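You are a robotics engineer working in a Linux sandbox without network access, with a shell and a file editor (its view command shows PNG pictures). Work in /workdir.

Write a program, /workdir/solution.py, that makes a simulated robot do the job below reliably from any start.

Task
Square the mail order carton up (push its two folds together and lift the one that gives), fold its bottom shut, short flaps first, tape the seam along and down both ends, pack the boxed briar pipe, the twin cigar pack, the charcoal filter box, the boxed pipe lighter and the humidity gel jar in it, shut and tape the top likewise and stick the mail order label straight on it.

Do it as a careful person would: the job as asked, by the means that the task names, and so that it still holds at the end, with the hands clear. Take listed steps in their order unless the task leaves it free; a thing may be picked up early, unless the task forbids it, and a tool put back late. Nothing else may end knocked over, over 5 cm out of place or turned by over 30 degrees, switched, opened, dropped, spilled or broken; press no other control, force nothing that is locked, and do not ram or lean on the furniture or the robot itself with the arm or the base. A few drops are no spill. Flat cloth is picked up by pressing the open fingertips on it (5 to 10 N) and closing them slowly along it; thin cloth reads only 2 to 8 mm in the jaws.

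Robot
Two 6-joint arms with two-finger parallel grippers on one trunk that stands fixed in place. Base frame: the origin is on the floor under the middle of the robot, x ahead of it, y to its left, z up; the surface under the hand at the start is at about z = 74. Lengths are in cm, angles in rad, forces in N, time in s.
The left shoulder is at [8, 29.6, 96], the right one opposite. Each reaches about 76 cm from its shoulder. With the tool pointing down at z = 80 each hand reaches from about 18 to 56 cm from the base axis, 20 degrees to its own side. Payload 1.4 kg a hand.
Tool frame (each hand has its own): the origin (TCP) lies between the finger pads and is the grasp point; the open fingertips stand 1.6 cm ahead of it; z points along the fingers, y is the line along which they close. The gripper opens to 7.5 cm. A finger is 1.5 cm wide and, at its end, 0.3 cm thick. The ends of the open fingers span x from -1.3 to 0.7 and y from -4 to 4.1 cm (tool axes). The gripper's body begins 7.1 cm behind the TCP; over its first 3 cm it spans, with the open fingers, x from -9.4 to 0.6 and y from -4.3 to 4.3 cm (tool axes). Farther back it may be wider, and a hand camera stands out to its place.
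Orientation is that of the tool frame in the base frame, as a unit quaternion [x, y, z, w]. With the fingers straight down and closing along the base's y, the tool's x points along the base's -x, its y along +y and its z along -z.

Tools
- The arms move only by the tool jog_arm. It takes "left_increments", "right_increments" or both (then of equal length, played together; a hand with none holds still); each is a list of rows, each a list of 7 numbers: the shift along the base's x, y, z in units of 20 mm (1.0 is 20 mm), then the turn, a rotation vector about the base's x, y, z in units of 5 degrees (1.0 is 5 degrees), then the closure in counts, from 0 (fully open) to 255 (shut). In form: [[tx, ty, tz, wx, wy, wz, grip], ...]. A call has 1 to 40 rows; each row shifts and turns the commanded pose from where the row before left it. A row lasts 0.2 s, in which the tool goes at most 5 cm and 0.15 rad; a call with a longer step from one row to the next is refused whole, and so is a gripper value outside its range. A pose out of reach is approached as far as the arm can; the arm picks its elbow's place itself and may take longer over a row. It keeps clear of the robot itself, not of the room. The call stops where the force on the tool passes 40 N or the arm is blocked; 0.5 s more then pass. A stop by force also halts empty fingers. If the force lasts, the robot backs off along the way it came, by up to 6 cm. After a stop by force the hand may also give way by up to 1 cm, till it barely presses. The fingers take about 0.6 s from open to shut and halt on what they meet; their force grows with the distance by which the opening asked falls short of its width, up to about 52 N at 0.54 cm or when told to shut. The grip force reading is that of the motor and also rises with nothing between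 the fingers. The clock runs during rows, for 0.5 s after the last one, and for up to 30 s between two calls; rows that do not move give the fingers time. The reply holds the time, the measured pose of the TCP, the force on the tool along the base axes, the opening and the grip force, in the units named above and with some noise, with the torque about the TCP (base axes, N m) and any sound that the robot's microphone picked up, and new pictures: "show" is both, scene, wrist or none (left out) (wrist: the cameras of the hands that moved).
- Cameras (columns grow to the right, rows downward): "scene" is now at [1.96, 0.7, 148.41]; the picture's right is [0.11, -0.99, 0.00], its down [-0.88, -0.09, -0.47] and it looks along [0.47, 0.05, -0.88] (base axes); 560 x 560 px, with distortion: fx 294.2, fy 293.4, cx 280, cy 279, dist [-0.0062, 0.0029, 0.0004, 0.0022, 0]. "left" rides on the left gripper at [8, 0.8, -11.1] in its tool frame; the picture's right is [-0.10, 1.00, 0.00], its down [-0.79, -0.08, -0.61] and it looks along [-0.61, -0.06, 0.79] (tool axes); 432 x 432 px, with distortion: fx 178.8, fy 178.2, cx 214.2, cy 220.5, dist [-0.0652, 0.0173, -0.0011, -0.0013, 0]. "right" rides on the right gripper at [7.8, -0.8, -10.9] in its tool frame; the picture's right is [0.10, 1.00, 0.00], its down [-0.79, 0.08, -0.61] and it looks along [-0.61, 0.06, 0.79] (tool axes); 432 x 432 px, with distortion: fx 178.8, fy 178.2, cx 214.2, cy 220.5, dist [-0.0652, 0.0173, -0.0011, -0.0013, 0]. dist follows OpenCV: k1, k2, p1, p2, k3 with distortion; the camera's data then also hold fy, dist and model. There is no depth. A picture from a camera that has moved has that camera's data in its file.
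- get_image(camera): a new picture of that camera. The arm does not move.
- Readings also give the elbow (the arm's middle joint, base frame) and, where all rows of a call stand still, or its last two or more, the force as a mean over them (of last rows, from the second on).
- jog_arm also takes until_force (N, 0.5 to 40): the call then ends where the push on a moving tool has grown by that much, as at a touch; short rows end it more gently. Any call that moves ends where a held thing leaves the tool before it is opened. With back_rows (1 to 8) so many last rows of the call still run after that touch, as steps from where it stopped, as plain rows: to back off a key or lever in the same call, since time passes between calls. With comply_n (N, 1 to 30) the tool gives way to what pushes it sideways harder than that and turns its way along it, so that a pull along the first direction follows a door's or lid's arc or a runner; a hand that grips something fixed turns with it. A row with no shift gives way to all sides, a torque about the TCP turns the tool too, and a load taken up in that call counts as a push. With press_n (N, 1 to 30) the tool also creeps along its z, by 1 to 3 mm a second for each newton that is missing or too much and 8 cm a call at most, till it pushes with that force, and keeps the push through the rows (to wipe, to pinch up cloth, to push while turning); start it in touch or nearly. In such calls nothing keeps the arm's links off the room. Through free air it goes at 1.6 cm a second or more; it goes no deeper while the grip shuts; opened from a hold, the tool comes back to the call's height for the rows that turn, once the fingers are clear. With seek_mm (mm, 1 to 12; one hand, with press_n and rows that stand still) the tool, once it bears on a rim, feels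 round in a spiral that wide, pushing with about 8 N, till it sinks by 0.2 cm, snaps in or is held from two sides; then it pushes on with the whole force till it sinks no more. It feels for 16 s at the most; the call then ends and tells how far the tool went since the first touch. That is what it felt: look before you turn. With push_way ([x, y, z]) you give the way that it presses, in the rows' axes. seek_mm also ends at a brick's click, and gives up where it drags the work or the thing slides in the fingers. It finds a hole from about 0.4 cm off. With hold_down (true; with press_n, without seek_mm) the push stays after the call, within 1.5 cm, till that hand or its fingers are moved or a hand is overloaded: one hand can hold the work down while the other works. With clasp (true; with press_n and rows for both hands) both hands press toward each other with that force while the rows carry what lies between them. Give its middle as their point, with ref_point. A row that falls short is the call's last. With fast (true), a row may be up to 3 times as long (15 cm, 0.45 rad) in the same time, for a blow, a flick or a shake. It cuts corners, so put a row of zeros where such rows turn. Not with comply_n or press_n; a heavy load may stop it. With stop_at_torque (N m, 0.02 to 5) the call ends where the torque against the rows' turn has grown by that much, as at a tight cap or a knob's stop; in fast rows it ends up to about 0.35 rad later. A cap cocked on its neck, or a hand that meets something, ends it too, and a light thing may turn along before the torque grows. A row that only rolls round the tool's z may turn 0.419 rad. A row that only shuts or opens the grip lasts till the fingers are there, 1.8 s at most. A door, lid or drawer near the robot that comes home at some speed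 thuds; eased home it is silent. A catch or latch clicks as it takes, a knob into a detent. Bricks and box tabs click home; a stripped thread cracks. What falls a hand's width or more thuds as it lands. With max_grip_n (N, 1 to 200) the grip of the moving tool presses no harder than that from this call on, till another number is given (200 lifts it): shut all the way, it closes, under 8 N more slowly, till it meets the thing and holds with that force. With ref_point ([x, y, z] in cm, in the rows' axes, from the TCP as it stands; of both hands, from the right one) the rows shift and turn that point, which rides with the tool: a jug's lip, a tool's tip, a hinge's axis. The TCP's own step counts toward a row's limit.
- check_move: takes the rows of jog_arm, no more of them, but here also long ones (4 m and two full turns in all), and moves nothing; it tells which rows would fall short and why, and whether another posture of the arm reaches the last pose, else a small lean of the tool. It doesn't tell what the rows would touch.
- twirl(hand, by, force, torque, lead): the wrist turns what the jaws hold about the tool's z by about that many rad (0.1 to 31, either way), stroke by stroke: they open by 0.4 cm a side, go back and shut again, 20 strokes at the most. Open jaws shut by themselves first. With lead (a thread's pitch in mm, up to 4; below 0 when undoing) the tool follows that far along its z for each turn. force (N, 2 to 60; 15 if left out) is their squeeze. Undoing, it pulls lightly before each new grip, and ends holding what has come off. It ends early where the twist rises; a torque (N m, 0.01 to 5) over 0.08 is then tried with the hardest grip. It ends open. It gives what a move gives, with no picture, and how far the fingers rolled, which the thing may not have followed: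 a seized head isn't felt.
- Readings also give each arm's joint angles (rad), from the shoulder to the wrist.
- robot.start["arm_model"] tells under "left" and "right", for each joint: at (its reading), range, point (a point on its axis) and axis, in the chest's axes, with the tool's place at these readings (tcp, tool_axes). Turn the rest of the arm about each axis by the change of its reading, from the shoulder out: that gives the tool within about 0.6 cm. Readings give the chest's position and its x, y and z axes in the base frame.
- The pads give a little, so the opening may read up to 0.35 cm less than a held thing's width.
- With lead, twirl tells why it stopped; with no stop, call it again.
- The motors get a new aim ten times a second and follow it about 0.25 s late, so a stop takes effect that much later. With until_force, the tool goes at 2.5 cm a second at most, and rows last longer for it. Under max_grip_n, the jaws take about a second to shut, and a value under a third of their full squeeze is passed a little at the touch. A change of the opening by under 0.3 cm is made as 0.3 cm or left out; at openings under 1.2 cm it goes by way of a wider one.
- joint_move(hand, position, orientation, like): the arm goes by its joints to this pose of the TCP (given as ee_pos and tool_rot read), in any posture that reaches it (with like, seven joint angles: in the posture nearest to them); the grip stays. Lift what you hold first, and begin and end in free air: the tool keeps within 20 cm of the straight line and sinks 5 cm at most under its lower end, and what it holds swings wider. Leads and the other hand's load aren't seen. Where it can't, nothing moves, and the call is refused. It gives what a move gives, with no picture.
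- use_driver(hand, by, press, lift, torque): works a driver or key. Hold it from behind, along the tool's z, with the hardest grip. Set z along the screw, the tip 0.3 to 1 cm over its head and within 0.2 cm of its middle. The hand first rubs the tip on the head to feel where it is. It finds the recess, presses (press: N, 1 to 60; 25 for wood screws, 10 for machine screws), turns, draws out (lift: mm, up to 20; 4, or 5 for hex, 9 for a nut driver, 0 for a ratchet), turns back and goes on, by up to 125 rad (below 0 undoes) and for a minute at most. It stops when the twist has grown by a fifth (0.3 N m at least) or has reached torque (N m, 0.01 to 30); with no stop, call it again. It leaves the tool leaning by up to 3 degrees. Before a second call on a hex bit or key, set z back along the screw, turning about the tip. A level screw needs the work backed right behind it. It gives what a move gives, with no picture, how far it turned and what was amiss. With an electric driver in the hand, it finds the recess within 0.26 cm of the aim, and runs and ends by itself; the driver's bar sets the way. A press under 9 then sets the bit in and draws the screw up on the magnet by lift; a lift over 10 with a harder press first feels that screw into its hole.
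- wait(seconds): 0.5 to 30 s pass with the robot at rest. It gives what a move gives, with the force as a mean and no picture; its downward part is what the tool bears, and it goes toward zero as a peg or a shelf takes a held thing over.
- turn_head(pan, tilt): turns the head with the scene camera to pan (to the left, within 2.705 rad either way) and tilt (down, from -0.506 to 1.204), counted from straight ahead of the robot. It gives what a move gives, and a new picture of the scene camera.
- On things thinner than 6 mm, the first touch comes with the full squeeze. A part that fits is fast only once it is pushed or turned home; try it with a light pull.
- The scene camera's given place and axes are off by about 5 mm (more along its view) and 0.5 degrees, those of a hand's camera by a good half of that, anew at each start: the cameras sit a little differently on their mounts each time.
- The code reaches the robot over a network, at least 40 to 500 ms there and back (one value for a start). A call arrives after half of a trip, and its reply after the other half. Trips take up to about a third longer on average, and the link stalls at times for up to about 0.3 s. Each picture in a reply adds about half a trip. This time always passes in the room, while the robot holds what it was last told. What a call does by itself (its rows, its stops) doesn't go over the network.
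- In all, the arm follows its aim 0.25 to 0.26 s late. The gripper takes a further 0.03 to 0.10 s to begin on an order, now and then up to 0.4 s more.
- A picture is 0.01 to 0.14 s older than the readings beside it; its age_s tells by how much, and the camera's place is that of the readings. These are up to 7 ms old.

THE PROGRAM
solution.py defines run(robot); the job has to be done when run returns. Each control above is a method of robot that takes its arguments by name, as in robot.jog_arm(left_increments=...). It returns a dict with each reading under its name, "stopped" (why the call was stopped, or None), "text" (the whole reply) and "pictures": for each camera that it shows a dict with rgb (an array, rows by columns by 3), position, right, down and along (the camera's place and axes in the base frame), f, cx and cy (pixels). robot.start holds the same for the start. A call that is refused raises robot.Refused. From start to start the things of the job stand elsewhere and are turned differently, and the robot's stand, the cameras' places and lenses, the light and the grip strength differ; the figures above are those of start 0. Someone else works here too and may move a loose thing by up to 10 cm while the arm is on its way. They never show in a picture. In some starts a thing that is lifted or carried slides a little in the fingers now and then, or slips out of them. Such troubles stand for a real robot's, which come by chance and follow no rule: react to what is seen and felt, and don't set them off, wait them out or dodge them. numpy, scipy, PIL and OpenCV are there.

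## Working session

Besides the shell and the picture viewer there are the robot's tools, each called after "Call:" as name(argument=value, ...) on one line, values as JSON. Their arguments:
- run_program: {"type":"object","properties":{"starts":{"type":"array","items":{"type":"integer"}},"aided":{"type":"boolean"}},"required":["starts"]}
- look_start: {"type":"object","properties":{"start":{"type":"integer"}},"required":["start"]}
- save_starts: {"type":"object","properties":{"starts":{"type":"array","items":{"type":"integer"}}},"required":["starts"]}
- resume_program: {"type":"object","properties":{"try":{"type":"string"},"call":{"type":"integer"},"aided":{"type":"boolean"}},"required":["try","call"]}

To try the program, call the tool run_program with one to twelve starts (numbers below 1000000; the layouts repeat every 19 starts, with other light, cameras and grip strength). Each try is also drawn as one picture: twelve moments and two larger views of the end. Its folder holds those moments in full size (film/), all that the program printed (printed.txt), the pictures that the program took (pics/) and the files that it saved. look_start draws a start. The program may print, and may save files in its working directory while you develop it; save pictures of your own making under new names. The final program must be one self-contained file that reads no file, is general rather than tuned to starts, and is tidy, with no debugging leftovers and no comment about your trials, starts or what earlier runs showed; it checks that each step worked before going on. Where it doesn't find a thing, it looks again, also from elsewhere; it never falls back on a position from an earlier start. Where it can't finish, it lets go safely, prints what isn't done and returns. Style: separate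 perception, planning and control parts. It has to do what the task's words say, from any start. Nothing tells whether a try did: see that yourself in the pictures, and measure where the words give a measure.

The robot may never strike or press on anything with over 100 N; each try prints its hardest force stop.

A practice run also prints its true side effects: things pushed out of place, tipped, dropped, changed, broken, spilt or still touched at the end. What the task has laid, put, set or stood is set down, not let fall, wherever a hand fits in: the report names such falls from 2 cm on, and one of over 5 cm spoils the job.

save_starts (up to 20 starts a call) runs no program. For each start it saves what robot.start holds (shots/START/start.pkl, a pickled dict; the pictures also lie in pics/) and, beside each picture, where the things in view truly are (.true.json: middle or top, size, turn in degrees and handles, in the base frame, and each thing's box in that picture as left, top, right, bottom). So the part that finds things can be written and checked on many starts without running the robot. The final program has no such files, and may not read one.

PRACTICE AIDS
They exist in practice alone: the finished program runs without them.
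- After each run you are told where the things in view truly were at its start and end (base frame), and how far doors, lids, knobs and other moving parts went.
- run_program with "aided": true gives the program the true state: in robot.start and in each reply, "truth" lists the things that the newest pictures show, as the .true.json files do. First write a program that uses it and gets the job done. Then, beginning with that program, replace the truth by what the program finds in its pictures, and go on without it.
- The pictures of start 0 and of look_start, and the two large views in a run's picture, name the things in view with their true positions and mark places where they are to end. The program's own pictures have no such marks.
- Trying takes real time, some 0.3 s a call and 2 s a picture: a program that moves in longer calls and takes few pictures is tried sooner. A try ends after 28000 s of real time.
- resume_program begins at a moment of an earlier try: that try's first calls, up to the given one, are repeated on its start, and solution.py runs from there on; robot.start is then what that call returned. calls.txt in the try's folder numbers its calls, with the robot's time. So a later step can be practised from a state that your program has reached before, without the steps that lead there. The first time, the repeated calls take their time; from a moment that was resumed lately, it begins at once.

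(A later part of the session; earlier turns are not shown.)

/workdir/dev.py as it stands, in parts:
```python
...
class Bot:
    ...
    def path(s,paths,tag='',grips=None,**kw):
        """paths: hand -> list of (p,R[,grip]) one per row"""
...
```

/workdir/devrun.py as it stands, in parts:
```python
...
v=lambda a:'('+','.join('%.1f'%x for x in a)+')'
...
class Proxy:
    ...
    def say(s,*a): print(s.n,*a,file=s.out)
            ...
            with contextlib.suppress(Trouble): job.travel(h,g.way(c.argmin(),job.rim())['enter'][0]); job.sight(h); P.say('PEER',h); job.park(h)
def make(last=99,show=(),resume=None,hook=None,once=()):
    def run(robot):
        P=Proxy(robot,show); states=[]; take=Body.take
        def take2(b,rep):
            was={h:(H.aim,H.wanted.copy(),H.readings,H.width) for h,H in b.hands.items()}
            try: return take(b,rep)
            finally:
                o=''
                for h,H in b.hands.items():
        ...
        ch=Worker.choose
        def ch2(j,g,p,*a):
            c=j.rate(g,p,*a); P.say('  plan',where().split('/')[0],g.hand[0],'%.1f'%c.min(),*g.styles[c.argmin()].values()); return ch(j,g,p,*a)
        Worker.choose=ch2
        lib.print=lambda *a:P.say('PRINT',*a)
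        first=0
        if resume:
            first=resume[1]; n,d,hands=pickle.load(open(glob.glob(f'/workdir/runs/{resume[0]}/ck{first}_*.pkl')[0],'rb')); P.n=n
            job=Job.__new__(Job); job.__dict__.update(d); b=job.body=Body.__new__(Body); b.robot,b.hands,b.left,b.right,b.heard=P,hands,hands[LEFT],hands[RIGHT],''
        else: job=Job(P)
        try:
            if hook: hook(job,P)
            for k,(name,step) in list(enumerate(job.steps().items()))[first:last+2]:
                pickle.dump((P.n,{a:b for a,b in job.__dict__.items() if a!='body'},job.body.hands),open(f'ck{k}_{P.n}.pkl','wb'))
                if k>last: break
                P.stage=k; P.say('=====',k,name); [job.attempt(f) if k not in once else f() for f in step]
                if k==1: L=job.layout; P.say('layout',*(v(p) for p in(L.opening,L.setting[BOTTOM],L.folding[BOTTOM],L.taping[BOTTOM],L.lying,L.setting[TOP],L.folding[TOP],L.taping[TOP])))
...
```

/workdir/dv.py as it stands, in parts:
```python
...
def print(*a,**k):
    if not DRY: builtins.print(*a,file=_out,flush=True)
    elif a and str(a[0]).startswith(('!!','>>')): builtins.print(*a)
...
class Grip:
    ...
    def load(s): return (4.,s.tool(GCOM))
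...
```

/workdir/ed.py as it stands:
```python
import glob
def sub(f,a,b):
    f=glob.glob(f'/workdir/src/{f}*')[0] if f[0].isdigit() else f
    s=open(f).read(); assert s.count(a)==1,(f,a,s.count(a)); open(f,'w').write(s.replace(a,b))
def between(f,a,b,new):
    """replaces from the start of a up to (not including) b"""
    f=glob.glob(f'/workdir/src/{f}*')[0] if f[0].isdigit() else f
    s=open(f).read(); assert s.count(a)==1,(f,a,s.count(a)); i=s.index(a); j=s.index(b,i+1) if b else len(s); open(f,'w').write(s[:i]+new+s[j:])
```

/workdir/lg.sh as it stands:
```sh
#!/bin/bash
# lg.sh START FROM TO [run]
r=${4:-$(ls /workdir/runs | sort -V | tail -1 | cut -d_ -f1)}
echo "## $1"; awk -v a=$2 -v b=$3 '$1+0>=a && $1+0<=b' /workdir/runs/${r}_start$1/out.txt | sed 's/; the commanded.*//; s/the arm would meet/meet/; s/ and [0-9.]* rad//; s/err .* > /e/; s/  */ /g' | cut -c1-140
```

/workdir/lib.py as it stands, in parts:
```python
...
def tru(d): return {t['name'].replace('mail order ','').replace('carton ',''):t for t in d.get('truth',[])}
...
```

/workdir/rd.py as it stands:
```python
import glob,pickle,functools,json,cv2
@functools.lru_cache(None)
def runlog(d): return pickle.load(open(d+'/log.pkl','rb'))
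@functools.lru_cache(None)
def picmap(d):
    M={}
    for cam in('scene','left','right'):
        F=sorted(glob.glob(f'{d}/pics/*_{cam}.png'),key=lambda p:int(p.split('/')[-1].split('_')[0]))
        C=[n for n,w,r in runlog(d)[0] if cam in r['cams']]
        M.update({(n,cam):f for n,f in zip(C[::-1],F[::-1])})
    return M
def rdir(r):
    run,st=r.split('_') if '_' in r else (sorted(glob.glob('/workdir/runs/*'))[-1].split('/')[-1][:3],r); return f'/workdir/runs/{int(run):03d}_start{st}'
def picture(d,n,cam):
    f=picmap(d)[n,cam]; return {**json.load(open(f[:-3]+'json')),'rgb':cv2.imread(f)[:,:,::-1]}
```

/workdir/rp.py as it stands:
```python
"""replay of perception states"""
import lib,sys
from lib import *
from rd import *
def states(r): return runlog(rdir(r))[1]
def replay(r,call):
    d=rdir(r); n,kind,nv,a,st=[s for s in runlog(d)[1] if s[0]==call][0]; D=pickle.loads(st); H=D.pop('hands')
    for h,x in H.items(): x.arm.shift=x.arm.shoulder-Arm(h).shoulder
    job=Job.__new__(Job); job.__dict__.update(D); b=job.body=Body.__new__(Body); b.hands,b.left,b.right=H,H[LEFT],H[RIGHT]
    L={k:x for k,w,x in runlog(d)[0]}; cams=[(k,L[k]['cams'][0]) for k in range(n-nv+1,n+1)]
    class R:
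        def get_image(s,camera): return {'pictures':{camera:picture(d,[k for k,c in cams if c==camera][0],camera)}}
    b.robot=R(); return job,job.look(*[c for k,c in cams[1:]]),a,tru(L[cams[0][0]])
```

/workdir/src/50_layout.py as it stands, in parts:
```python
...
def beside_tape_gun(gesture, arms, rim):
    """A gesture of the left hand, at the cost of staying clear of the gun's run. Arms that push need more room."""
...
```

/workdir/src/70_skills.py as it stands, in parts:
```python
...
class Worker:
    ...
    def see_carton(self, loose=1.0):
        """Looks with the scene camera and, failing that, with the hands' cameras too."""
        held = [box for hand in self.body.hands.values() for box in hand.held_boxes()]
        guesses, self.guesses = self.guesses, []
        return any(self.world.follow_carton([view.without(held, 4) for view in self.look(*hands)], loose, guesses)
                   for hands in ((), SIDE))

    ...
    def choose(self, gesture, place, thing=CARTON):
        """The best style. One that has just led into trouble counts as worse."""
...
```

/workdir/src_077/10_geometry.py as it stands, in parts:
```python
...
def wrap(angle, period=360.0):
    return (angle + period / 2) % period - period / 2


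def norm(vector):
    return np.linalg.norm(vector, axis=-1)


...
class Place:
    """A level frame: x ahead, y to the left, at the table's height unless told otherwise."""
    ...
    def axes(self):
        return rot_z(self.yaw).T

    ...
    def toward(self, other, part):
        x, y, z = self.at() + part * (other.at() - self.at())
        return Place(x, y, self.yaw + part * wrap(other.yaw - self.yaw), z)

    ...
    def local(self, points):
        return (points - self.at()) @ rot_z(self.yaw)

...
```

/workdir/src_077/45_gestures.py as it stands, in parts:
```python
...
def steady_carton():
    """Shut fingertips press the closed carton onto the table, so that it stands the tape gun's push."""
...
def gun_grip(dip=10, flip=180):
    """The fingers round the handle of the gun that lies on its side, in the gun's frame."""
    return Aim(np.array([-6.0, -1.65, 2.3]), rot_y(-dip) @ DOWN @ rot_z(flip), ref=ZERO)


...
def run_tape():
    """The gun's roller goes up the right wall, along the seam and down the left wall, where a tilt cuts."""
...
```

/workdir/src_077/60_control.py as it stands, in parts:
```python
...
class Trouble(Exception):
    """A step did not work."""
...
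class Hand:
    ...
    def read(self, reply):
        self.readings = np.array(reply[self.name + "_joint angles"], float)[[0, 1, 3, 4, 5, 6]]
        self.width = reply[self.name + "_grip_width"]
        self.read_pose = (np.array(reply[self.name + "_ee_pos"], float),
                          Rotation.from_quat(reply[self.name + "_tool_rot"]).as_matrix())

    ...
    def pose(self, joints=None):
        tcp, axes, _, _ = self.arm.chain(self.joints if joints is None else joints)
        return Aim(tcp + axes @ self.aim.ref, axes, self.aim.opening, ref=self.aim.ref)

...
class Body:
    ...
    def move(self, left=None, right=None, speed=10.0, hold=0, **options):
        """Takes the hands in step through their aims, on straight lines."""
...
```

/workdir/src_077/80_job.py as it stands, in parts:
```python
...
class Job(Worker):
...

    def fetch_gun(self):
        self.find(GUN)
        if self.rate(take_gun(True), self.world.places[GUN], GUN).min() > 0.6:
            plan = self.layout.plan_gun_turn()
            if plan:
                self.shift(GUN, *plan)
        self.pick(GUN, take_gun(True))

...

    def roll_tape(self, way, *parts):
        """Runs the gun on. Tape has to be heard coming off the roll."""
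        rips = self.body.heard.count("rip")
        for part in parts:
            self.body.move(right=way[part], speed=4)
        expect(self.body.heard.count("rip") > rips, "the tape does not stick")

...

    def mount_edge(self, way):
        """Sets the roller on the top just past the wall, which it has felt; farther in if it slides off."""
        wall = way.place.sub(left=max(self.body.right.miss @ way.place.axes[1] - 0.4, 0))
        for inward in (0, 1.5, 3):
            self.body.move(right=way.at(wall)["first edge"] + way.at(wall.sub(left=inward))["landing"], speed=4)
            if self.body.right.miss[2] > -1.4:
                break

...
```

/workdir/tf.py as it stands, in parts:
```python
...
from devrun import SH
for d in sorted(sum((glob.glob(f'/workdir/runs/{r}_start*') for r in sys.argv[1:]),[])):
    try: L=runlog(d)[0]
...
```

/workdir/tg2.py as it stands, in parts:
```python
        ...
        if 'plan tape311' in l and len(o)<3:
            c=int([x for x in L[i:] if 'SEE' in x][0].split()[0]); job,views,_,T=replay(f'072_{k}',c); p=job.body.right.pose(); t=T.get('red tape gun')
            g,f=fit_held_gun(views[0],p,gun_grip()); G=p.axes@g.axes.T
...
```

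View /workdir/v/a.png

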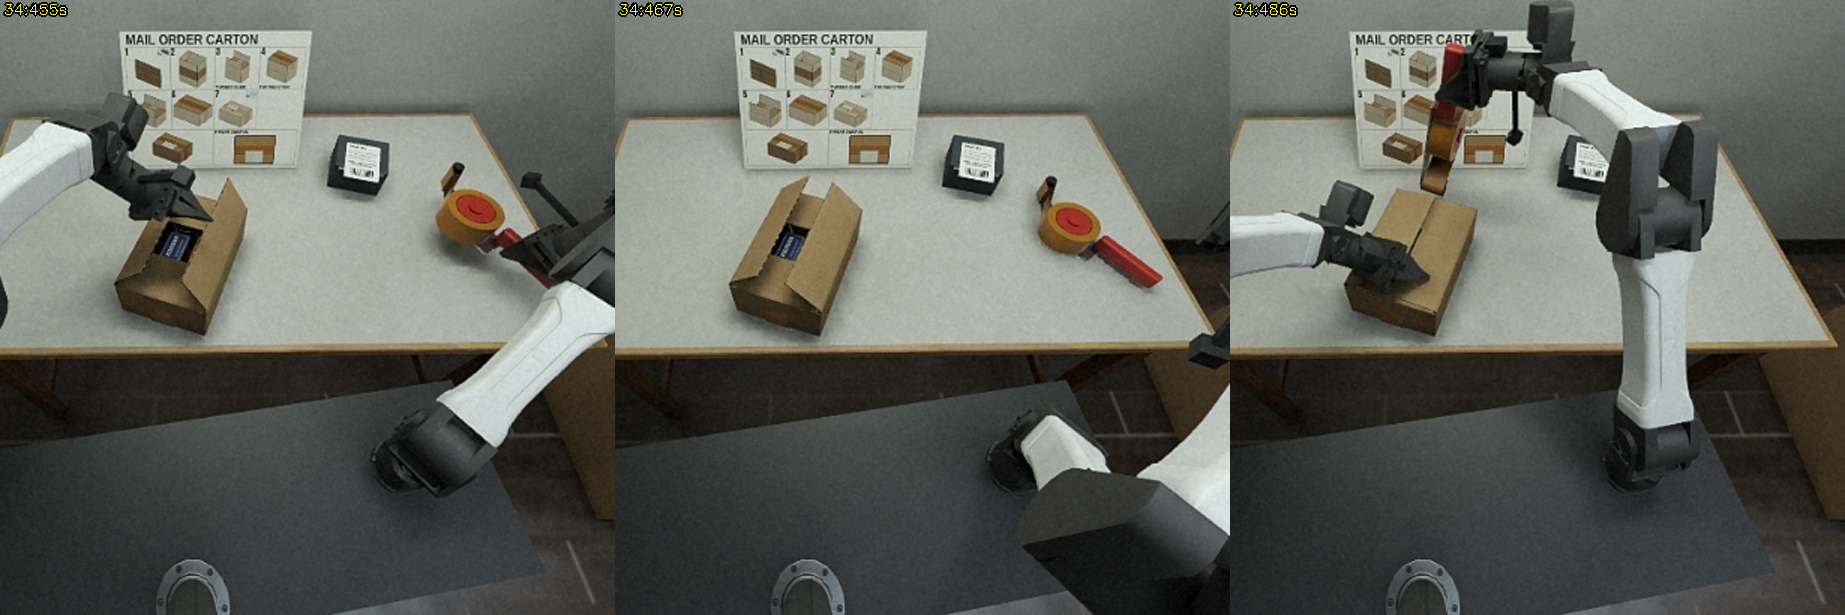

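```bash
cd /workdir && cat tp.py | head -30; cat > tp.py <<'E'
import sys,glob,re
from rd import *
from lib import *
for d in sorted(sum((glob.glob(f'/workdir/runs/{r}_start*') for r in sys.argv[1:]),[])):
    try: L=runlog(d)[0]
    except Exception: continue
    W={};out=[];prev=''
    for n,w,r in L:
        T=tru(r); W.update({m:t for m,t in T.items() if m.endswith('wall') or m=='carton'})
        if w.startswith(('roll_tape','mount_edge')) or re.fullmatch(r'tape\d+',w) and (r.get('heard') or prev.startswith('tape')):
            g=T.get('red tape gun'); c=np.mean([t['centre'] for t in W.values()],0); 
            yaw=W['carton']['yaw']+90; yaw=wrap(yaw-50,180)+50
            if w.startswith('roll_tape') and 'look' in prev and not(out and out[-1][0]!='|' and n-last<8): out.append(f'|{n}')
            last=n
            if g: p=Place(*c[:2],yaw).local(np.array(g['centre'])); out.append(f"{p[0]:.1f}/{g['tilt']}"+(r.get('heard') or '').replace('rip','r').replace('snap','S').replace(', ',''))
        prev=w
    print(d.split('/')[-1].replace('start',''),len(W),' '.join(out).replace(' |','\n      |'))
E
python3 tp.py 077
```

```text
import sys,glob,re
for f in sorted(glob.glob(f'runs/{sys.argv[1]}_start*/out.txt'),key=lambda f:int(re.search(r'start(\d+)',f)[1])):
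    k=re.search(r'start(\d+)',f)[1]; cur=None
    for l in open(f):
        if 'plan hold_shut' in l: cur=[k,l.split()[0]]; n=0
        elif cur is not None:
            if 'SEE' in l and 0<n: cur.append(re.search(r'\(.*?\)',l)[0])
            elif 'roll_tape' in l or 'mount_edge' in l:
                n+='roll_tape' in l; m=re.search(r'R(\(.*?\))',l); h=l.split(')')[-1]; h=''.join(re.findall(r'\b(r*(?:ip|snap))',h)).replace('snap','s').replace('ip','')
                cur.append((m[1].replace('0.','.') if m and (n in(2,6) and 'roll' in l) else '|')+h)
                if n==8: print(*cur); cur=None
            elif 'PRINT' in l: print(*cur,'PRINT'); cur=None
077_21 4 |235 -1.1/89 -1.2/90r -0.9/90r -1.0/90rr -0.6/90rrr -0.5/89r 0.2/90rS 0.3/90
      |477 0.2/90 0.4/90rSr 0.1/89r 0.2/90rr 0.4/89rrr 0.5/88r 0.1/89rSrS 0.1/89
077_22 4 |176 -1.0/90 -0.9/90r -1.1/90r -0.8/89rr -0.8/89r -0.4/89rrr 0.0/90r -0.4/90rS -0.1/90
      |395 -0.5/90 -0.5/89rSr -0.5/90r -0.6/89rr -0.3/89rrr -0.1/89r -0.6/89rSrS -0.6/89
077_23 4 |206 3.5/93 2.9/93r 2.9/93r 3.1/93rr 3.6/92rrr 3.9/92r 3.6/92S 3.6/92
      |249 4.0/90 3.2/90r 3.2/90r 3.6/90rr 3.9/90rrr 4.4/91r 5.3/91S 5.3/91
      |292 2.7/93 1.9/93r 2.2/93r 2.4/93rr 2.8/91rrr 3.2/92r 2.7/91rS 2.7/91
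      |524 2.6/90 3.0/90rSr 2.6/90r 2.6/90rr 2.7/90rrr 2.9/90r 2.7/90rSrS 2.7/90
077_25 3 
077_27 4 |240 -1.5/90 -1.9/90r -1.8/90r -1.6/90rr -1.3/89rrr -0.9/90rr -0.5/89rS -0.6/89
077_29 4 |297 4.5/91 4.5/92r 4.5/91r 4.5/91rr 4.6/90rrr 5.0/90r 5.3/90rS 5.3/90
      |546 6.4/91 6.3/90rSr 6.5/90r 6.3/90rr 6.6/89rrr 6.7/89r 6.2/89rSrS 6.2/89
077_31 4 |200 3.9/90 3.3/90r 3.2/90r 3.4/90rr 3.9/89rrr 4.2/90r 5.3/89rS 5.3/89
      |417 -1.0/91 -0.9/91rSr -1.3/90r -1.2/90rr -1.0/90rrr -1.0/90rr -1.2/90rSrS -1.2/90
077_32 4 |170 -1.0/90 -1.1/90r -1.1/90r -0.9/90rr -0.4/90rrr 0.0/90r 0.1/89r 0.3/89
      |225 0.0/90 -0.5/90r -0.3/90r -0.3/90rr 0.1/90rrr 0.2/90r 1.0/89rS 1.0/89
      |446 -0.1/89 0.1/90rSr 0.0/89r -0.1/90rr -0.0/90rrr -0.0/89r -0.3/89rSrS -0.3/89
077_34 4 |249 4.9/90 4.9/91r 4.9/91r 5.0/91rr 5.4/90rrr 5.8/91r 6.4/91rS 6.5/91
      |487 6.3/94 6.3/94
077_35 4 |215 3.0/91 2.6/92r 2.5/90r 2.5/90rr 2.9/90rrr 3.2/91r 2.9/91rS 2.9/90
      |460 -0.3/91 -0.2/91rSr -0.5/90r -0.4/90rrr -0.0/90rrr 0.1/90r -0.1/90rSrS -0.1/90
077_36 4 
077_37 4 |210 2.4/91 2.1/91r 2.1/91r 2.6/91rr 3.1/90rrr 3.4/91r 3.0/91rS 3.1/91
      |443 4.9/90 5.0/91rSr 5.0/91rr 5.1/90rr 5.4/90rrr 5.6/89r 5.2/89rSrS 5.2/89
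```

```bash
cd /workdir && cat > tp.py <<'E'
import sys,glob,re
from rd import *
from lib import *
for d in sorted(sum((glob.glob(f'/workdir/runs/{r}_start*') for r in sys.argv[1:]),[])):
    try: L=runlog(d)[0]
    except Exception: continue
    S={int(m[1]):Place(*map(float,m[2].split(','))) for m in re.finditer(r'(\d+) +SEE 1 \((.*?)\)',open(d+'/out.txt').read())}
    out=[];prev='';last=-99
    for n,w,r in L:
        T=tru(r); C=S.get(n) or (C if n>min(S,default=1e9) else None)
        if w.startswith(('roll_tape','mount_edge')) or re.fullmatch(r'tape\d+',w) and (r.get('heard')):
            g=T.get('red tape gun')
            if n-last>8: out.append(f'|{n}')
            last=n
            if g: p=C.local(np.array(g['centre'])); out.append(f"{p[0]:.1f}/{g['tilt']}"+(r.get('heard') or '').replace('rip','r').replace('snap','S').replace(', ',''))
        prev=w
    print(d.split('/')[-1].replace('start',''),' '.join(out).replace(' |','\n      |'))
E
python3 tp.py 077; ./lg.sh 23 200 230 077 | cut -c1-150;  ./lg.sh 32 170 198 077 | cut -c1-150
```

```text
077_21 |235 -0.3/89 -0.3/90r -0.1/90r -0.1/90rr 0.1/90rrr 0.2/89r -0.2/90rS
      |477 -0.1/90 0.1/90rSr -0.2/89r 0.0/90rr 0.2/89rrr 0.4/88r -0.1/89rSrS
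077_22 |176 0.0/90 0.0/90r -0.1/90r 0.1/89rr 0.1/89r 0.1/89rrr 0.4/90r -0.0/90rS
      |395 -0.0/90 -0.0/89rSr 0.0/90r -0.0/89rr 0.2/89rrr 0.4/89r -0.1/89rSrS
077_23 |206 0.4/93 0.2/93r 0.2/93r 0.3/93rr 0.3/92rrr 0.6/92r 0.2/92S
      |249 0.9/90 0.9/90r 0.8/90r 0.9/90rr 1.0/90rrr 1.4/91r 0.8/91S
      |292 -0.5/93 -0.5/93r -0.4/93r -0.6/93rr -0.7/91rrr -0.3/92r -0.8/91rS
      |524 -0.8/90 -0.7/90rSr -1.1/90r -1.0/90rr -0.9/90rrr -0.7/90r -0.9/90rSrS
077_25 
077_27 |240 -0.5/90 -0.7/90r -0.6/90r -0.5/90rr -0.4/89rrr -0.2/90rr -0.5/89rS
077_29 |297 -0.5/91 -0.6/92r -0.6/91r -0.7/91rr -0.6/90rrr -0.3/90r -0.6/90rS
      |546 -0.5/91 -0.6/90rSr -0.4/90r -0.6/90rr -0.4/89rrr -0.3/89r -0.8/89rSrS
077_31 |200 -0.3/90 -0.5/90r -0.6/90r -0.5/90rr -0.5/89rrr -0.3/90r -0.6/89rS
      |417 -0.2/91 -0.1/91rSr -0.5/90r -0.4/90rr -0.4/90rrr -0.4/90rr -0.6/90rSrS
077_32 |170 0.1/90 0.0/90r 0.1/90r 0.2/90rr 0.4/90rrr 0.7/90r 0.1/89r
      |225 0.9/90 0.8/90r 1.0/90r 0.9/90rr 1.2/90rrr 1.3/90r 0.9/89rS
      |446 -0.1/89 0.1/90rSr 0.1/89r 0.1/90rr 0.2/90rrr 0.3/89r -0.0/89rSrS
077_34 |249 -0.4/90 -0.3/91r -0.4/91r -0.3/91rr -0.4/90rrr 0.0/91r -0.3/91rS
      |487 1.2/94 1.2/94
077_35 |215 -0.2/91 -0.2/92r -0.3/90r -0.4/90rr -0.2/90rrr 0.1/91r -0.3/91rS
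      |460 -0.2/91 -0.1/91rSr -0.4/90r -0.3/90rrr -0.0/90rrr 0.1/90r -0.1/90rSrS
077_36 
077_37 |210 -0.4/91 -0.3/91r -0.4/91r -0.2/91rr -0.2/90rrr 0.0/91r -0.3/91rS
      |443 -0.5/90 -0.4/91rSr -0.4/91rr -0.3/90rr -0.2/90rrr 0.0/89r -0.4/89rSrS
## 23
200 hold_shut281 L(-0.2,-0.2,-0.7) 
200 plan tape319 r 0.0 0.2
203 SEE 1 (41.3,-9.6,56.0) s88 [90 90 89 90] e(-0.1,0.0,0.1)0.2
203 plan tape319 r 0.0 0.2
205 SEE 1 (41.3,-9.6,55.9) s88 [90 90 89 90] e(-0.1,0.0,0.1)0.3
206 roll_tape292 R(0.0,0.0,-0.2) 
207 roll_tape292 L(-0.7,0.2,-0.7) R(-1.3,0.5,-0.3) rip 
208 mount_edge311 R(-0.6,0.0,-0.4) fb90 rip 
209 roll_tape292 R(-0.8,0.2,-0.4) rrip 
210 tape324 L(0.1,0.1,-0.1) 
210 plan tape325 l 0.1 10 0 34 6
211 tape325/go100 L(0.1,-0.0,0.3) nt4 
212 SEE 1 (40.9,-9.2,57.0) s88 [90 90 89 90] e(-0.1,0.1,0.1)0.2
213 roll_tape292 R(-0.3,-0.0,-0.4) rrrip 
214 tape328 L(0.1,0.2,-0.6) 
215 tape329 R(-0.4,0.8,0.1) rip 
216 tape331 R(-0.1,-0.3,-0.2) snap 
217 tape333 L(0.1,0.0,0.2) 
221 set_down305/put171 R(0.0,-0.2,0.1) 
222 set_down305/put172 R(-0.1,-0.2,-0.1) 
223 set_down305/put173 R(0.4,-0.4,0.2) 
224 set_down305/put176 
225 set_down305/put177 R(-0.2,0.1,-0.4)w6.51 
226 set_down305/put178 R(-0.0,-0.0,-0.0) 
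228 SEE 1 (40.7,-9.4,57.0) s87 [90 90 89 90] e(-0.1,0.1,0.1)0.2
228 PRINT Trouble: the bottom is not taped from end to end.
229 attempt35/let_go230 L(-0.0,0.3,-0.0) 
230 SEE 1 (40.7,-9.4,57.0) s87 [90 90 89 90] e(-0.1,0.1,0.1)0.3
## 32
170 roll_tape292 R(0.0,-0.1,-0.5) 
171 roll_tape292 R(-0.6,0.4,-0.4) rip 
172 mount_edge311 R(0.0,-0.1,-0.2) fb90 rip 
173 roll_tape292 R(-0.3,0.1,-0.1) rrip 
174 tape324 L(0.0,-0.1,-0.1) 
174 plan tape325 l 0.1 10 0 34 6
176 SEE 1 (41.4,-10.0,57.7) s88 [90 90 89 90] e(-0.3,-0.0,0.1)0.4
177 roll_tape292 R(-0.2,0.4,-0.3) rrrip 
178 tape328 L(-0.0,0.1,-0.4) 
179 tape329 R(-0.4,1.1,-0.0) rip 
180 tape331 L(0.4,-0.1,-0.4) R(-0.1,-0.2,-0.6) rip 
181 tape333 L(-0.2,-0.2,0.0) 
182 plan set_down302 r 0.0 0.2
183 set_down302/go100 R(1.9,3.0,2.3) snap 
185 SEE 1 (42.0,-10.6,59.8) s88 [89 90 89 90] e(-0.2,-0.0,0.1)0.3
186 set_down303 R(0.0,0.1,-0.2) 
189 set_down305/put171 R(0.1,-0.2,-0.1) 
190 set_down305/put172 
191 set_down305/put173 R(-0.1,-0.0,-0.1) 
192 set_down305/put176 
193 set_down305/put177 R(-0.2,-0.1,-0.5)w6.54 
194 set_down305/put178 R(-0.0,-0.2,-0.3) 
196 SEE 1 (32.2,-5.2,61.1) s88 [89 90 89 90] e(-0.2,-0.0,0.1)0.3
196 PRINT Trouble: the bottom is not taped from end to end.
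197 attempt35/let_go230 L(-0.0,0.1,-0.0) 
198 SEE 1 (32.2,-5.2,61.1) s88 [90 90 89 90] e(-0.2,-0.0,0.1)0.3
198 plan slide264 l 0.1 0 9 20 -40
```

```bash
cd /workdir && export OMP_NUM_THREADS=1 && grep -n "SEE" runs/077_start23/out.txt | sed -n '/:30[0-9] /,/:32[0-9] /p' | cut -c1-60 | head -4; python3 m.py 200,200,360,370 3 4 077_23:228,271,314,315 077_32:185; cat tw.py
```

```text
(1020, 1920, 3)
"""unwarp end walls from the PEER pictures: tw.py RUN"""
import sys,glob,re,cv2
from rp import *
from mont import grid,label
ims=[]
for f in sorted(glob.glob(f'runs/{sys.argv[1]}_start*/out.txt'),key=lambda f:int(re.search(r'start(\d+)',f)[1])):
    d='/workdir/'+f[:-8]; k=re.search(r'start(\d+)',f)[1]; P={h:int(n) for n,h in re.findall(r'(\d+) PEER (\w+)',open(f).read())}
    if not P: continue
    W=pickle.load(open(glob.glob(d+'/ck14_*')[0],'rb'))[1]['world']; L={n:r for n,w,r in runlog(d)[0]}
    for h,n in P.items():
        q=np.array(L[n-1][h+'_joint angles'])[[0,1,3,4,5,6]]; pic=picture(d,n,h); V=Sight(h,View(pic),q).corrected(W.errors[h])
        s,x=np.mgrid[3:-10.6:-.1,-9:9:.1]; pts=np.stack([x,SIDE[h]*(12.8-np.maximum(s,0)),np.minimum(s,0)+.3],-1)
        px=V.project(W.carton.rim.put([pts.reshape(-1,3)])[0]).reshape(*s.shape,2).astype('f4')
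        im=cv2.remap(np.ascontiguousarray(pic['rgb']),px[...,0],px[...,1],cv2.INTER_CUBIC); im=np.clip(im*(130/np.median(im[40:,:,0])),0,255).astype('u1'); ims.append(label(im,f'{k}{h[0]}'))
grid(ims,7)
```

View /workdir/v/a.png

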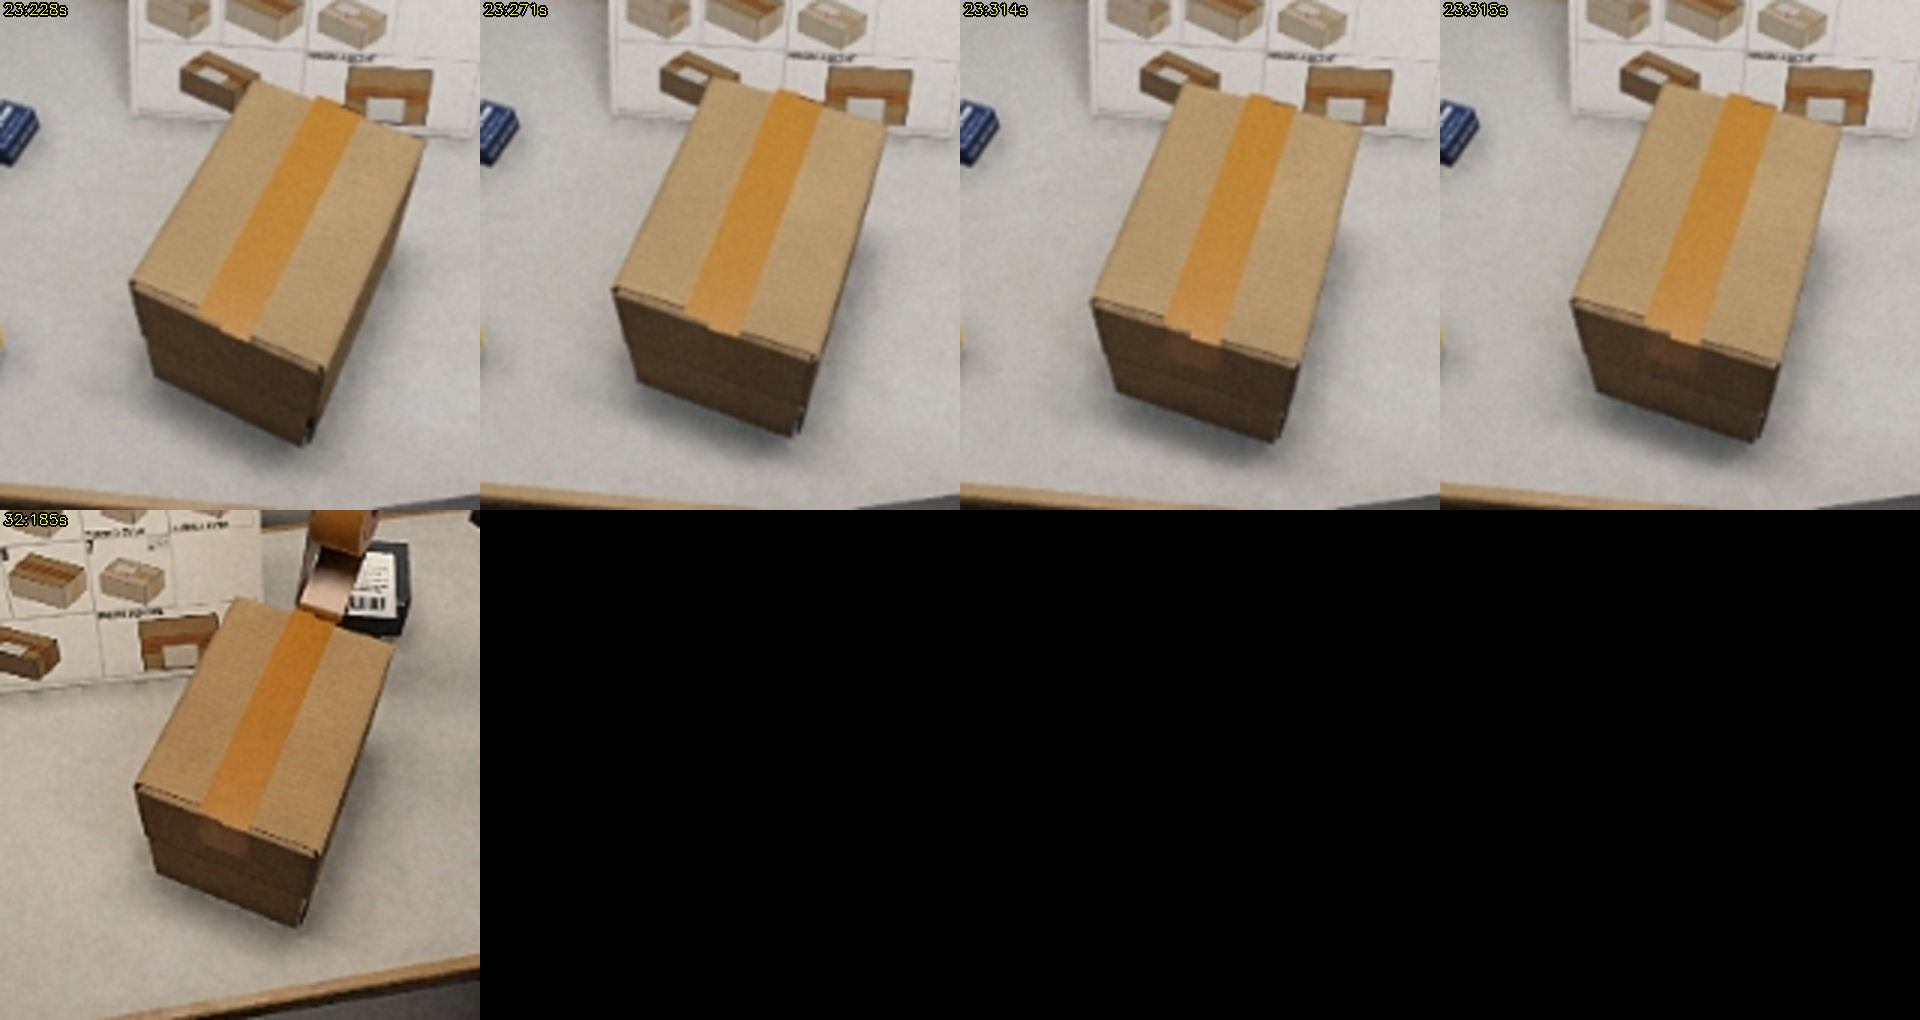

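```bash
cd /workdir && cat tg.py | head -20; cat > tg3.py <<'E'
import sys,glob,re
from rd import *
from lib import *
for d in sorted(sum((glob.glob(f'/workdir/runs/{r}_start*') for r in sys.argv[1:]),[])):
    try: L=runlog(d)[0]; H=pickle.load(open(glob.glob(d+'/ck4_*')[0],'rb'))[2][RIGHT]
    except Exception: continue
    S={int(m[1]):Place(*map(float,m[2].split(','))) for m in re.finditer(r'(\d+) +SEE 1 \((.*?)\)',open(d+'/out.txt').read())}
    out=[];last=-99;G=gun_grip()
    for n,w,r in L:
        T=tru(r); C=S.get(n) or (C if n>min(S,default=1e9) else None); g=T.get('red tape gun')
        if not g or 'right_joint angles' not in r: continue
        if w.startswith('fetch_gun') and w.endswith('pick162'): out.append(f'|{n}'); k=0
        elif w.startswith('mount_edge'): pass
        elif re.fullmatch(r'tape\d+',w) and r.get('heard'): pass
        else: continue
        H.read(r); P=H.pose(); p=G.tcp+G.axes@((np.array(g['centre'])-P.tcp)@P.axes)
        out.append('(%.1f,%.1f,%.1f)'%(p[0],p[1],p[2]-2.9)+(r.get('heard') or '').replace('rip','r').replace('snap','S').replace(', ',''))
    print(d.split('/')[-1].replace('start',''),' '.join(out).replace(' |','\n      |').replace('0.','.'))
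E
python3 tg3.py 077
```

```text
"""gun overlay: tg.py RUN_START:call,.."""
from rp import *
from mont import grid,label
ims=[]
for a in sys.argv[1:]:
    r,cs=a.split(':')
    for c in cs.split(','):
        job,views,_,T=replay(r,int(c)); V=views[0]; H=job.body.right; p=H.pose(); g=gun_grip()
        def w(x): return p.tcp+((x-g.tcp)@g.axes)@p.axes.T
        im=picture(rdir(r),int(c),'scene')['rgb']; S=3; cx,cy=V.project(w(np.array([[3.,0,2.9]])))[0].astype(int); x0,y0=cx-70,cy-70
        im=cv2.resize(np.ascontiguousarray(im[y0:y0+140,x0:x0+140]),None,fx=S,fy=S,interpolation=cv2.INTER_CUBIC)
        for s in SHAPES[GUN].solids+[cylinder(14.15,-5.1,1.2,(0.4,5.4))]:
            cv2.polylines(im,[cv2.convexHull(((V.project(w(s))-(x0,y0)+.5)*S).astype('i4'))],True,(0,255,255),1)
        ims.append(label(im,f'{r}:{c}'))
        t=T.get('red tape gun')
        if t: print(r,c,'true-model centre in gun frame',np.round((np.array(t['centre'])-w(np.array([0,0,2.9])))@p.axes@g.axes.T,1),{k:x for k,x in t.items() if k not in('centre','name')})
grid(ims,3)
077_21 |208 (-1.4,-3.6,-3.8)
      |222 (-.3,.3,.3) (-.4,-.1,.5)r (-.4,-.6,.4)r (-.0,-.5,.5)rS
      |466 (.0,.3,-.1) (-.1,-.0,.1)r (-.2,-.5,.1)r (.2,-.4,.2)rSrS
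077_22 |149 (-11.0,-3.5,-3.9)
      |163 (-.3,.2,-.1) (-.3,.1,.1)r (-.4,.1,.1)r (.2,-.2,.0)r (.5,-.1,.2)rS
      |383 (-.2,.3,.0) (-.1,.1,.1)r (-.2,-.2,.2)r (.2,-.2,.3)rSrS
077_23 |193 (-.2,.4,.1) (-.4,-.1,-.2)r (-.4,-.4,-.1)r (-.1,-.4,-.1)S
      |238 (-.1,.4,-.0) (-.5,-.1,.0)r (.0,-.5,-.1)r (.3,-.3,.1)S
      |281 (-.1,.3,.2) (-.3,-.1,-.1)r (-.3,-.5,-.0)r (.0,-.3,.1)rS
      |513 (.0,.3,-.0) (-.4,-.1,.1)r (-.2,-.2,.2)r (-.0,-.1,.2)rSrS
077_27 |213 (-1.8,-3.5,-4.0)
      |227 (.2,.1,.2) (-.0,-.1,.7)r (-.2,-.3,.7)rr (.1,-.4,.8)rS
077_29 |270 (-1.9,-3.5,-4.0)
      |284 (-.3,.1,.1) (-.7,.2,.6)r (-.6,-.1,.7)r (-.3,-.2,.8)rS
      |535 (-.0,.1,.2) (-.5,.2,.7)r (-.4,-.3,.7)r (-.0,-.1,.9)rSrS
077_31 |187 (.1,.4,-.0) (-.3,-.0,.6)r (-.5,-.3,.9)r (-.1,-.2,.9)rS
      |405 (.1,.3,.0) (-.4,.0,.7)r (-.2,-.1,.9)rr (-.1,-.0,1.0)rSrS
077_32 |157 (-.0,.1,-.2) (-.1,-.1,-.1)r (.1,-.4,-.1)r (.4,-.4,.0)r
      |214 (.0,.2,-.1) (-.0,-.0,.1)r (.1,-.5,.1)r (.4,-.3,.2)rS
      |435 (-.0,.3,-.0) (-.2,-.0,.2)r (.1,-.2,.1)r (.4,-.2,.2)rSrS
077_34 |222 (-1.9,-3.8,-4.3)
      |236 (-.0,.3,-.2) (-.3,.1,.5)r (-.3,-.2,.6)r (.0,-.2,.6)rS
      |453 (.0,.2,-.1)
      |476 (.3,.0,-.7)
077_35 |202 (-.3,.4,-.2) (-.6,.0,.5)r (-.8,-.4,.4)r (-.4,-.5,.6)rS
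      |449 (-.4,.3,-.1) (-.7,.1,.6)r (-.7,-.4,.5)r (-.4,-.3,.6)rSrS
077_37 |183 (-1.5,-3.4,-4.8)
      |197 (.1,.2,-.0) (-.1,.0,.5)r (-.3,-.6,.3)r (.1,-.5,.5)rS
      |432 (.2,.2,-.0) (-.0,.0,.5)rr (.1,-.4,.3)r (.4,-.3,.5)rSrS
```

```bash
cd /workdir && cat > e.py <<'E'
from ed import *
sub('/workdir/devrun.py',"def make(last=99,show=(),resume=None,hook=None,once=()):","def make(last=99,show=(),resume=None,hook=None,once=(),at=None):")
sub('/workdir/devrun.py',"""            job=Job.__new__(Job); job.__dict__.update(d)""","""            if at:
                D=pickle.loads([s for s in pickle.load(open(f'/workdir/runs/{resume[0]}/log.pkl','rb'))[1] if s[0]==at][0][-1]); hands=D.pop('hands'); d.update(D); P.n=at; d['layout'].world=d['world']
            job=Job.__new__(Job); job.__dict__.update(d)""")
E
python3 e.py; cat > solution.py <<'E'
import sys; sys.path.insert(0,'/workdir')
import devrun
from lib import *
from devrun import v
def hook(self,P):
    self.see_carton()
    g=beside_tape_gun(steady_carton(), self.arms, self.rim()); steady=g.way(self.choose(g,self.rim()),self.rim())
    way=run_tape().way(0,self.rim())
    self.roll_tape(way,'second half'); self.body.move(steady['press'],speed=5)
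    R=self.body.right; rim=self.rim()
    for part in('second edge','second wall','cut','leave'):
        for a in way[part]:
            s=R.aim; n=int(norm(a.point-s.point)/1.2)+1
            for k in range(n):
                self.body.move(right=s.toward(a,(k+1)/n),speed=4)
                r=P.log[-1][2]; g=P.T.get('red tape gun'); c=P.T.get('carton')
                P.say('   ',part,v(rim.local(R.pose().point)),'F',v(rim.axes@r['right_force']),g and v(rim.local(np.array(g['centre']))),c and v(rim.local(np.array(c['centre']))))
    raise Trouble('done')
run=devrun.make(last=4,resume=('077_start23',4),at=212,hook=hook)
E
```

```text
(no output)
```

Call:
resume_program(try="077_start23", call=212, aided=true)

```text
start 23: the program ran to its end; ended at 509 s after 29 calls; force stops 0; side effects: wc carton back bottom is still touched; wc gun is still touched; picture: runs/082_start23/film.png
truly, at the start (base frame, cm): mail order carton middle [36.9, -7.0, 74.2], turned -103.0 degrees; boxed briar pipe middle [62.3, 22.0, 75.9], turned -152.0 degrees; mail order carton inside top [32.6, -6.0, 82.8], turned -103.0 degrees; twin cigar pack middle [48.9, 15.9, 75.3], turned -107.0 degrees; charcoal filter box middle [63.4, 7.5, 75.7], turned -89.0 degrees; boxed pipe lighter middle [50.1, 30.6, 75.4], turned 0.0 degrees; humidity gel jar middle [39.5, 21.4, 75.9], turned 48.0 degrees; mail order label middle [45.2, -46.4, 81.5], turned -103.0 degrees; mail order carton back bottom flap middle [23.9, -21.4, 75.2], turned to 0.0 degrees (shut 90.0, open 0.0); mail order carton back wall middle [33.1, -23.6, 75.2], turned to 178.0 degrees (shut 90.0, open 0.0); mail order carton front bottom flap middle [27.8, -4.9, 74.2], turned to 0.0 degrees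 (shut 90.0, open 0.0); mail order carton left bottom flap middle [29.1, -1.1, 74.9], turned to 0.0 degrees (shut 90.0, open 0.0); mail order carton left wall middle [37.8, -3.1, 74.9], turned to 2.0 degrees (shut 90.0, open 0.0); mail order carton back top flap middle [42.2, -25.7, 75.2], turned to 0.0 degrees (shut 90.0, open 0.0); mail order carton front top flap middle [46.1, -9.1, 74.2], turned to 0.0 degrees (shut 90.0, open 0.0); mail order carton left top flap middle [46.6, -5.1, 74.9], turned to 0.0 degrees (shut 90.0, open 0.0)
truly, at the end (base frame, cm): mail order carton middle [35.9, -16.6, 87.6], turned -33.0 degrees; boxed briar pipe middle [59.4, 31.3, 75.9], turned 150.0 degrees; mail order carton inside top [40.6, -9.3, 92.1], turned -33.0 degrees; twin cigar pack middle [33.4, 29.1, 75.3], turned -119.0 degrees; charcoal filter box middle [67.8, 19.4, 75.7], turned -30.0 degrees; boxed pipe lighter middle [45.1, 30.9, 75.4], turned -60.0 degrees; humidity gel jar middle [39.5, 21.4, 75.9], turned 48.0 degrees; mail order label middle [45.2, -46.4, 81.5], turned -103.0 degrees; mail order carton back bottom flap middle [43.4, -5.9, 92.7], turned to 89.8 degrees (shut 90.0, open 0.0); red tape gun middle [22.8, 2.8, 102.3], turned -28.0 degrees; mail order carton left bottom flap middle [33.7, -5.0, 92.3], turned to 89.9 degrees (shut 90.0, open 0.0); mail order carton back wall middle [45.8, -2.3, 87.6], turned to 91.9 degrees (shut 90.0, open 0.0); mail order carton left wall middle [30.2, -2.5, 87.6], turned to 88.1 degrees (shut 90.0, open 0.0); mail order carton front bottom flap middle [38.3, -12.9, 92.7], turned to 90.2 degrees (shut 90.0, open 0.0); mail order carton back top flap middle [45.7, -2.4, 78.3], turned to 2.7 degrees (shut 90.0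, open 0.0); mail order carton left top flap middle [30.1, -2.5, 78.7], turned to -1.3 degrees (shut 90.0, open 0.0)
truly, parts that move: mail order carton back bottom flap turns from 90 (shut) to 0 (open) degrees: 0 at the start, -4.4 to 89.8 on the way, 89.8 at the end; mail order carton back wall turns from 90 (shut) to 0 (open) degrees: 178 at the start, 69.8 to 178 on the way, 91.9 at the end; mail order carton front bottom flap turns from 90 (shut) to 0 (open) degrees: 0 at the start, -0.2 to 90.3 on the way, 90.2 at the end; mail order carton left bottom flap turns from 90 (shut) to 0 (open) degrees: 0 at the start, 0 to 131.8 on the way, 89.9 at the end; mail order carton left wall turns from 90 (shut) to 0 (open) degrees: 2 at the start, 2 to 110.2 on the way, 88.1 at the end; mail order carton back top flap turns from 90 (shut) to 0 (open) degrees: 0 at the start, -2.3 to 4.2 on the way, 2.7 at the end; mail order carton front top flap turns from 90 (shut) to 0 (open) degrees: 0 at the start, -2 to 3.3 on the way, -1.3 at the end; mail order carton left top flap turns from 90 (shut) to 0 (open) degrees: 0 at the start, -1.4 to 0 on the way, -1.3 at the end
```

```bash
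cd /workdir && cat runs/082_start23/out.txt | cut -c1-140; ls runs | tail -8
```

```text
213   SEE 1 (40.9,-9.2,57.1) s88 [90 90 89 90] err (0.4,-0.3,0.1)0.8 > (-0.1,0.1,0.1)0.2
213   plan  l 0.1 10 0 34 6
214 roll_tape292 R(-0.4,0.1,-0.5) W88 lb90 nb90 fb90 nt3 rrrip 
215  L(-0.0,0.2,-0.7)  
216   
216     second edge (0.0,9.9,0.9) F (-0.4,-1.4,7.2) (0.2,16.5,14.8) (-8.9,0.5,-5.1)
217  R(-0.2,-0.2,-0.4)  
217     second edge (-0.1,10.7,1.0) F (0.2,-2.1,4.1) (0.2,17.8,14.5) (-8.9,0.5,-5.1)
218  R(-0.1,-0.5,-0.4) rip 
218     second edge (-0.3,11.5,1.0) F (-1.5,-1.9,5.4) (0.2,19.4,14.1) (-8.9,0.5,-5.1)
219  R(-0.1,-0.3,-0.2)  
219     second edge (-0.1,11.8,1.2) F (0.1,-0.2,-0.5) (0.3,20.3,13.9) (-8.9,0.5,-5.1)
220  R(0.0,-0.2,-0.2)  
220     second edge (0.0,12.7,1.2) F (-2.9,-2.1,-3.6) (0.4,21.2,13.9) (-8.9,0.5,-5.1)
221  R(-0.0,-0.1,-0.3)  
221     second edge (0.1,13.8,1.1) F (-0.4,-1.7,-5.5) (0.3,22.2,13.7) (-8.9,0.5,-5.1)
222  R(-0.1,-0.2,-0.3)  
222     second edge (0.0,14.8,1.1) F (-2.4,-2.9,-5.2) (0.3,23.3,13.7) (-8.9,0.5,-5.1)
223  R(-0.1,0.0,0.2)  
223     second edge (0.1,14.9,0.7) F (-0.4,-1.7,-1.7) (0.4,23.4,13.3) (-8.9,0.5,-5.1)
224  R(-0.1,-0.0,0.0)  
224     second edge (0.1,14.9,-0.4) F (-0.2,0.5,-2.2) (0.4,23.4,12.3) (-8.9,0.5,-5.1)
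225  R(-0.1,-0.1,-0.1)  
225     second edge (0.0,14.8,-1.4) F (1.0,0.2,-1.5) (0.3,23.3,11.2) (-8.9,0.5,-5.1)
226  R(-0.1,-0.1,-0.1)  
226     second edge (0.1,14.8,-2.3) F (-0.9,-0.8,-0.9) (0.3,23.3,10.4) (-8.9,0.5,-5.1)
227  R(0.0,0.2,-0.1)  
227     second edge (0.3,14.1,-2.3) F (1.2,2.9,-6.3) (0.5,22.7,10.4) (-8.9,0.5,-5.1)
228  R(-0.3,0.9,0.0)  
228     second edge (0.7,14.0,-2.2) F (2.6,3.2,-2.1) (0.7,22.6,10.6) (-8.9,0.5,-5.1)
229   
229     second wall (0.6,13.6,-2.0) F (-0.4,6.8,-3.3) (0.7,22.4,10.6) (-8.9,0.5,-5.1)
230  R(-0.1,0.4,-0.2)  
230     second wall (0.5,13.6,-3.2) F (-1.1,5.7,-2.6) (0.7,22.4,9.5) (-8.9,0.5,-5.1)
231  R(-0.1,0.4,-0.1)  
231     second wall (0.5,13.6,-4.2) F (1.4,7.8,-4.1) (0.7,21.9,8.6) (-8.9,0.5,-5.1)
232  R(-0.1,0.3,0.0)  
232     second wall (0.4,13.6,-5.2) F (3.2,11.5,-3.3) (0.6,21.4,8.0) (-8.9,0.5,-5.1)
233  R(-0.1,0.3,0.0)  
233     second wall (0.4,13.6,-6.3) F (2.0,8.5,-3.1) (0.6,20.9,7.1) (-8.9,0.5,-5.1)
234  R(-0.1,0.6,0.3) snap 
234     cut (0.7,13.7,-6.0) F (0.5,7.3,-6.7) (0.7,19.7,8.0) (-8.9,0.5,-5.1)
235  R(0.7,1.4,1.7)  
235     cut (1.8,14.1,-4.6) F (0.5,6.5,-2.5) (1.1,17.1,10.1) (-8.9,0.5,-5.1)
236  R(-0.5,0.8,0.1)  
236     leave (0.7,14.8,-6.2) F (1.1,1.8,-3.6) (0.6,19.0,8.3) (-8.9,0.5,-5.1)
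237  R(-0.2,-0.2,-0.3)  
237     leave (-0.1,14.8,-6.1) F (-3.2,-2.0,-6.7) (0.2,19.3,8.2) (-8.9,0.5,-5.1)
238  R(-0.1,0.0,-0.3)  
238     leave (0.1,15.6,-5.6) F (-2.4,-2.5,-5.7) (0.2,20.1,8.6) (-8.9,0.5,-5.1)
239  R(-0.1,-0.1,-0.2)  
239     leave (0.1,16.2,-5.0) F (-3.4,-3.8,-7.0) (0.3,21.0,9.2) (-8.9,0.5,-5.1)
240  R(-0.1,-0.1,-0.3)  
240     leave (0.1,17.1,-4.6) F (-2.4,-2.7,-5.5) (0.2,22.0,9.6) (-8.9,0.5,-5.1)
240 END TROUBLE done
241 
077_start29
077_start31
077_start32
077_start34
077_start35
077_start36
077_start37
082_start23
```

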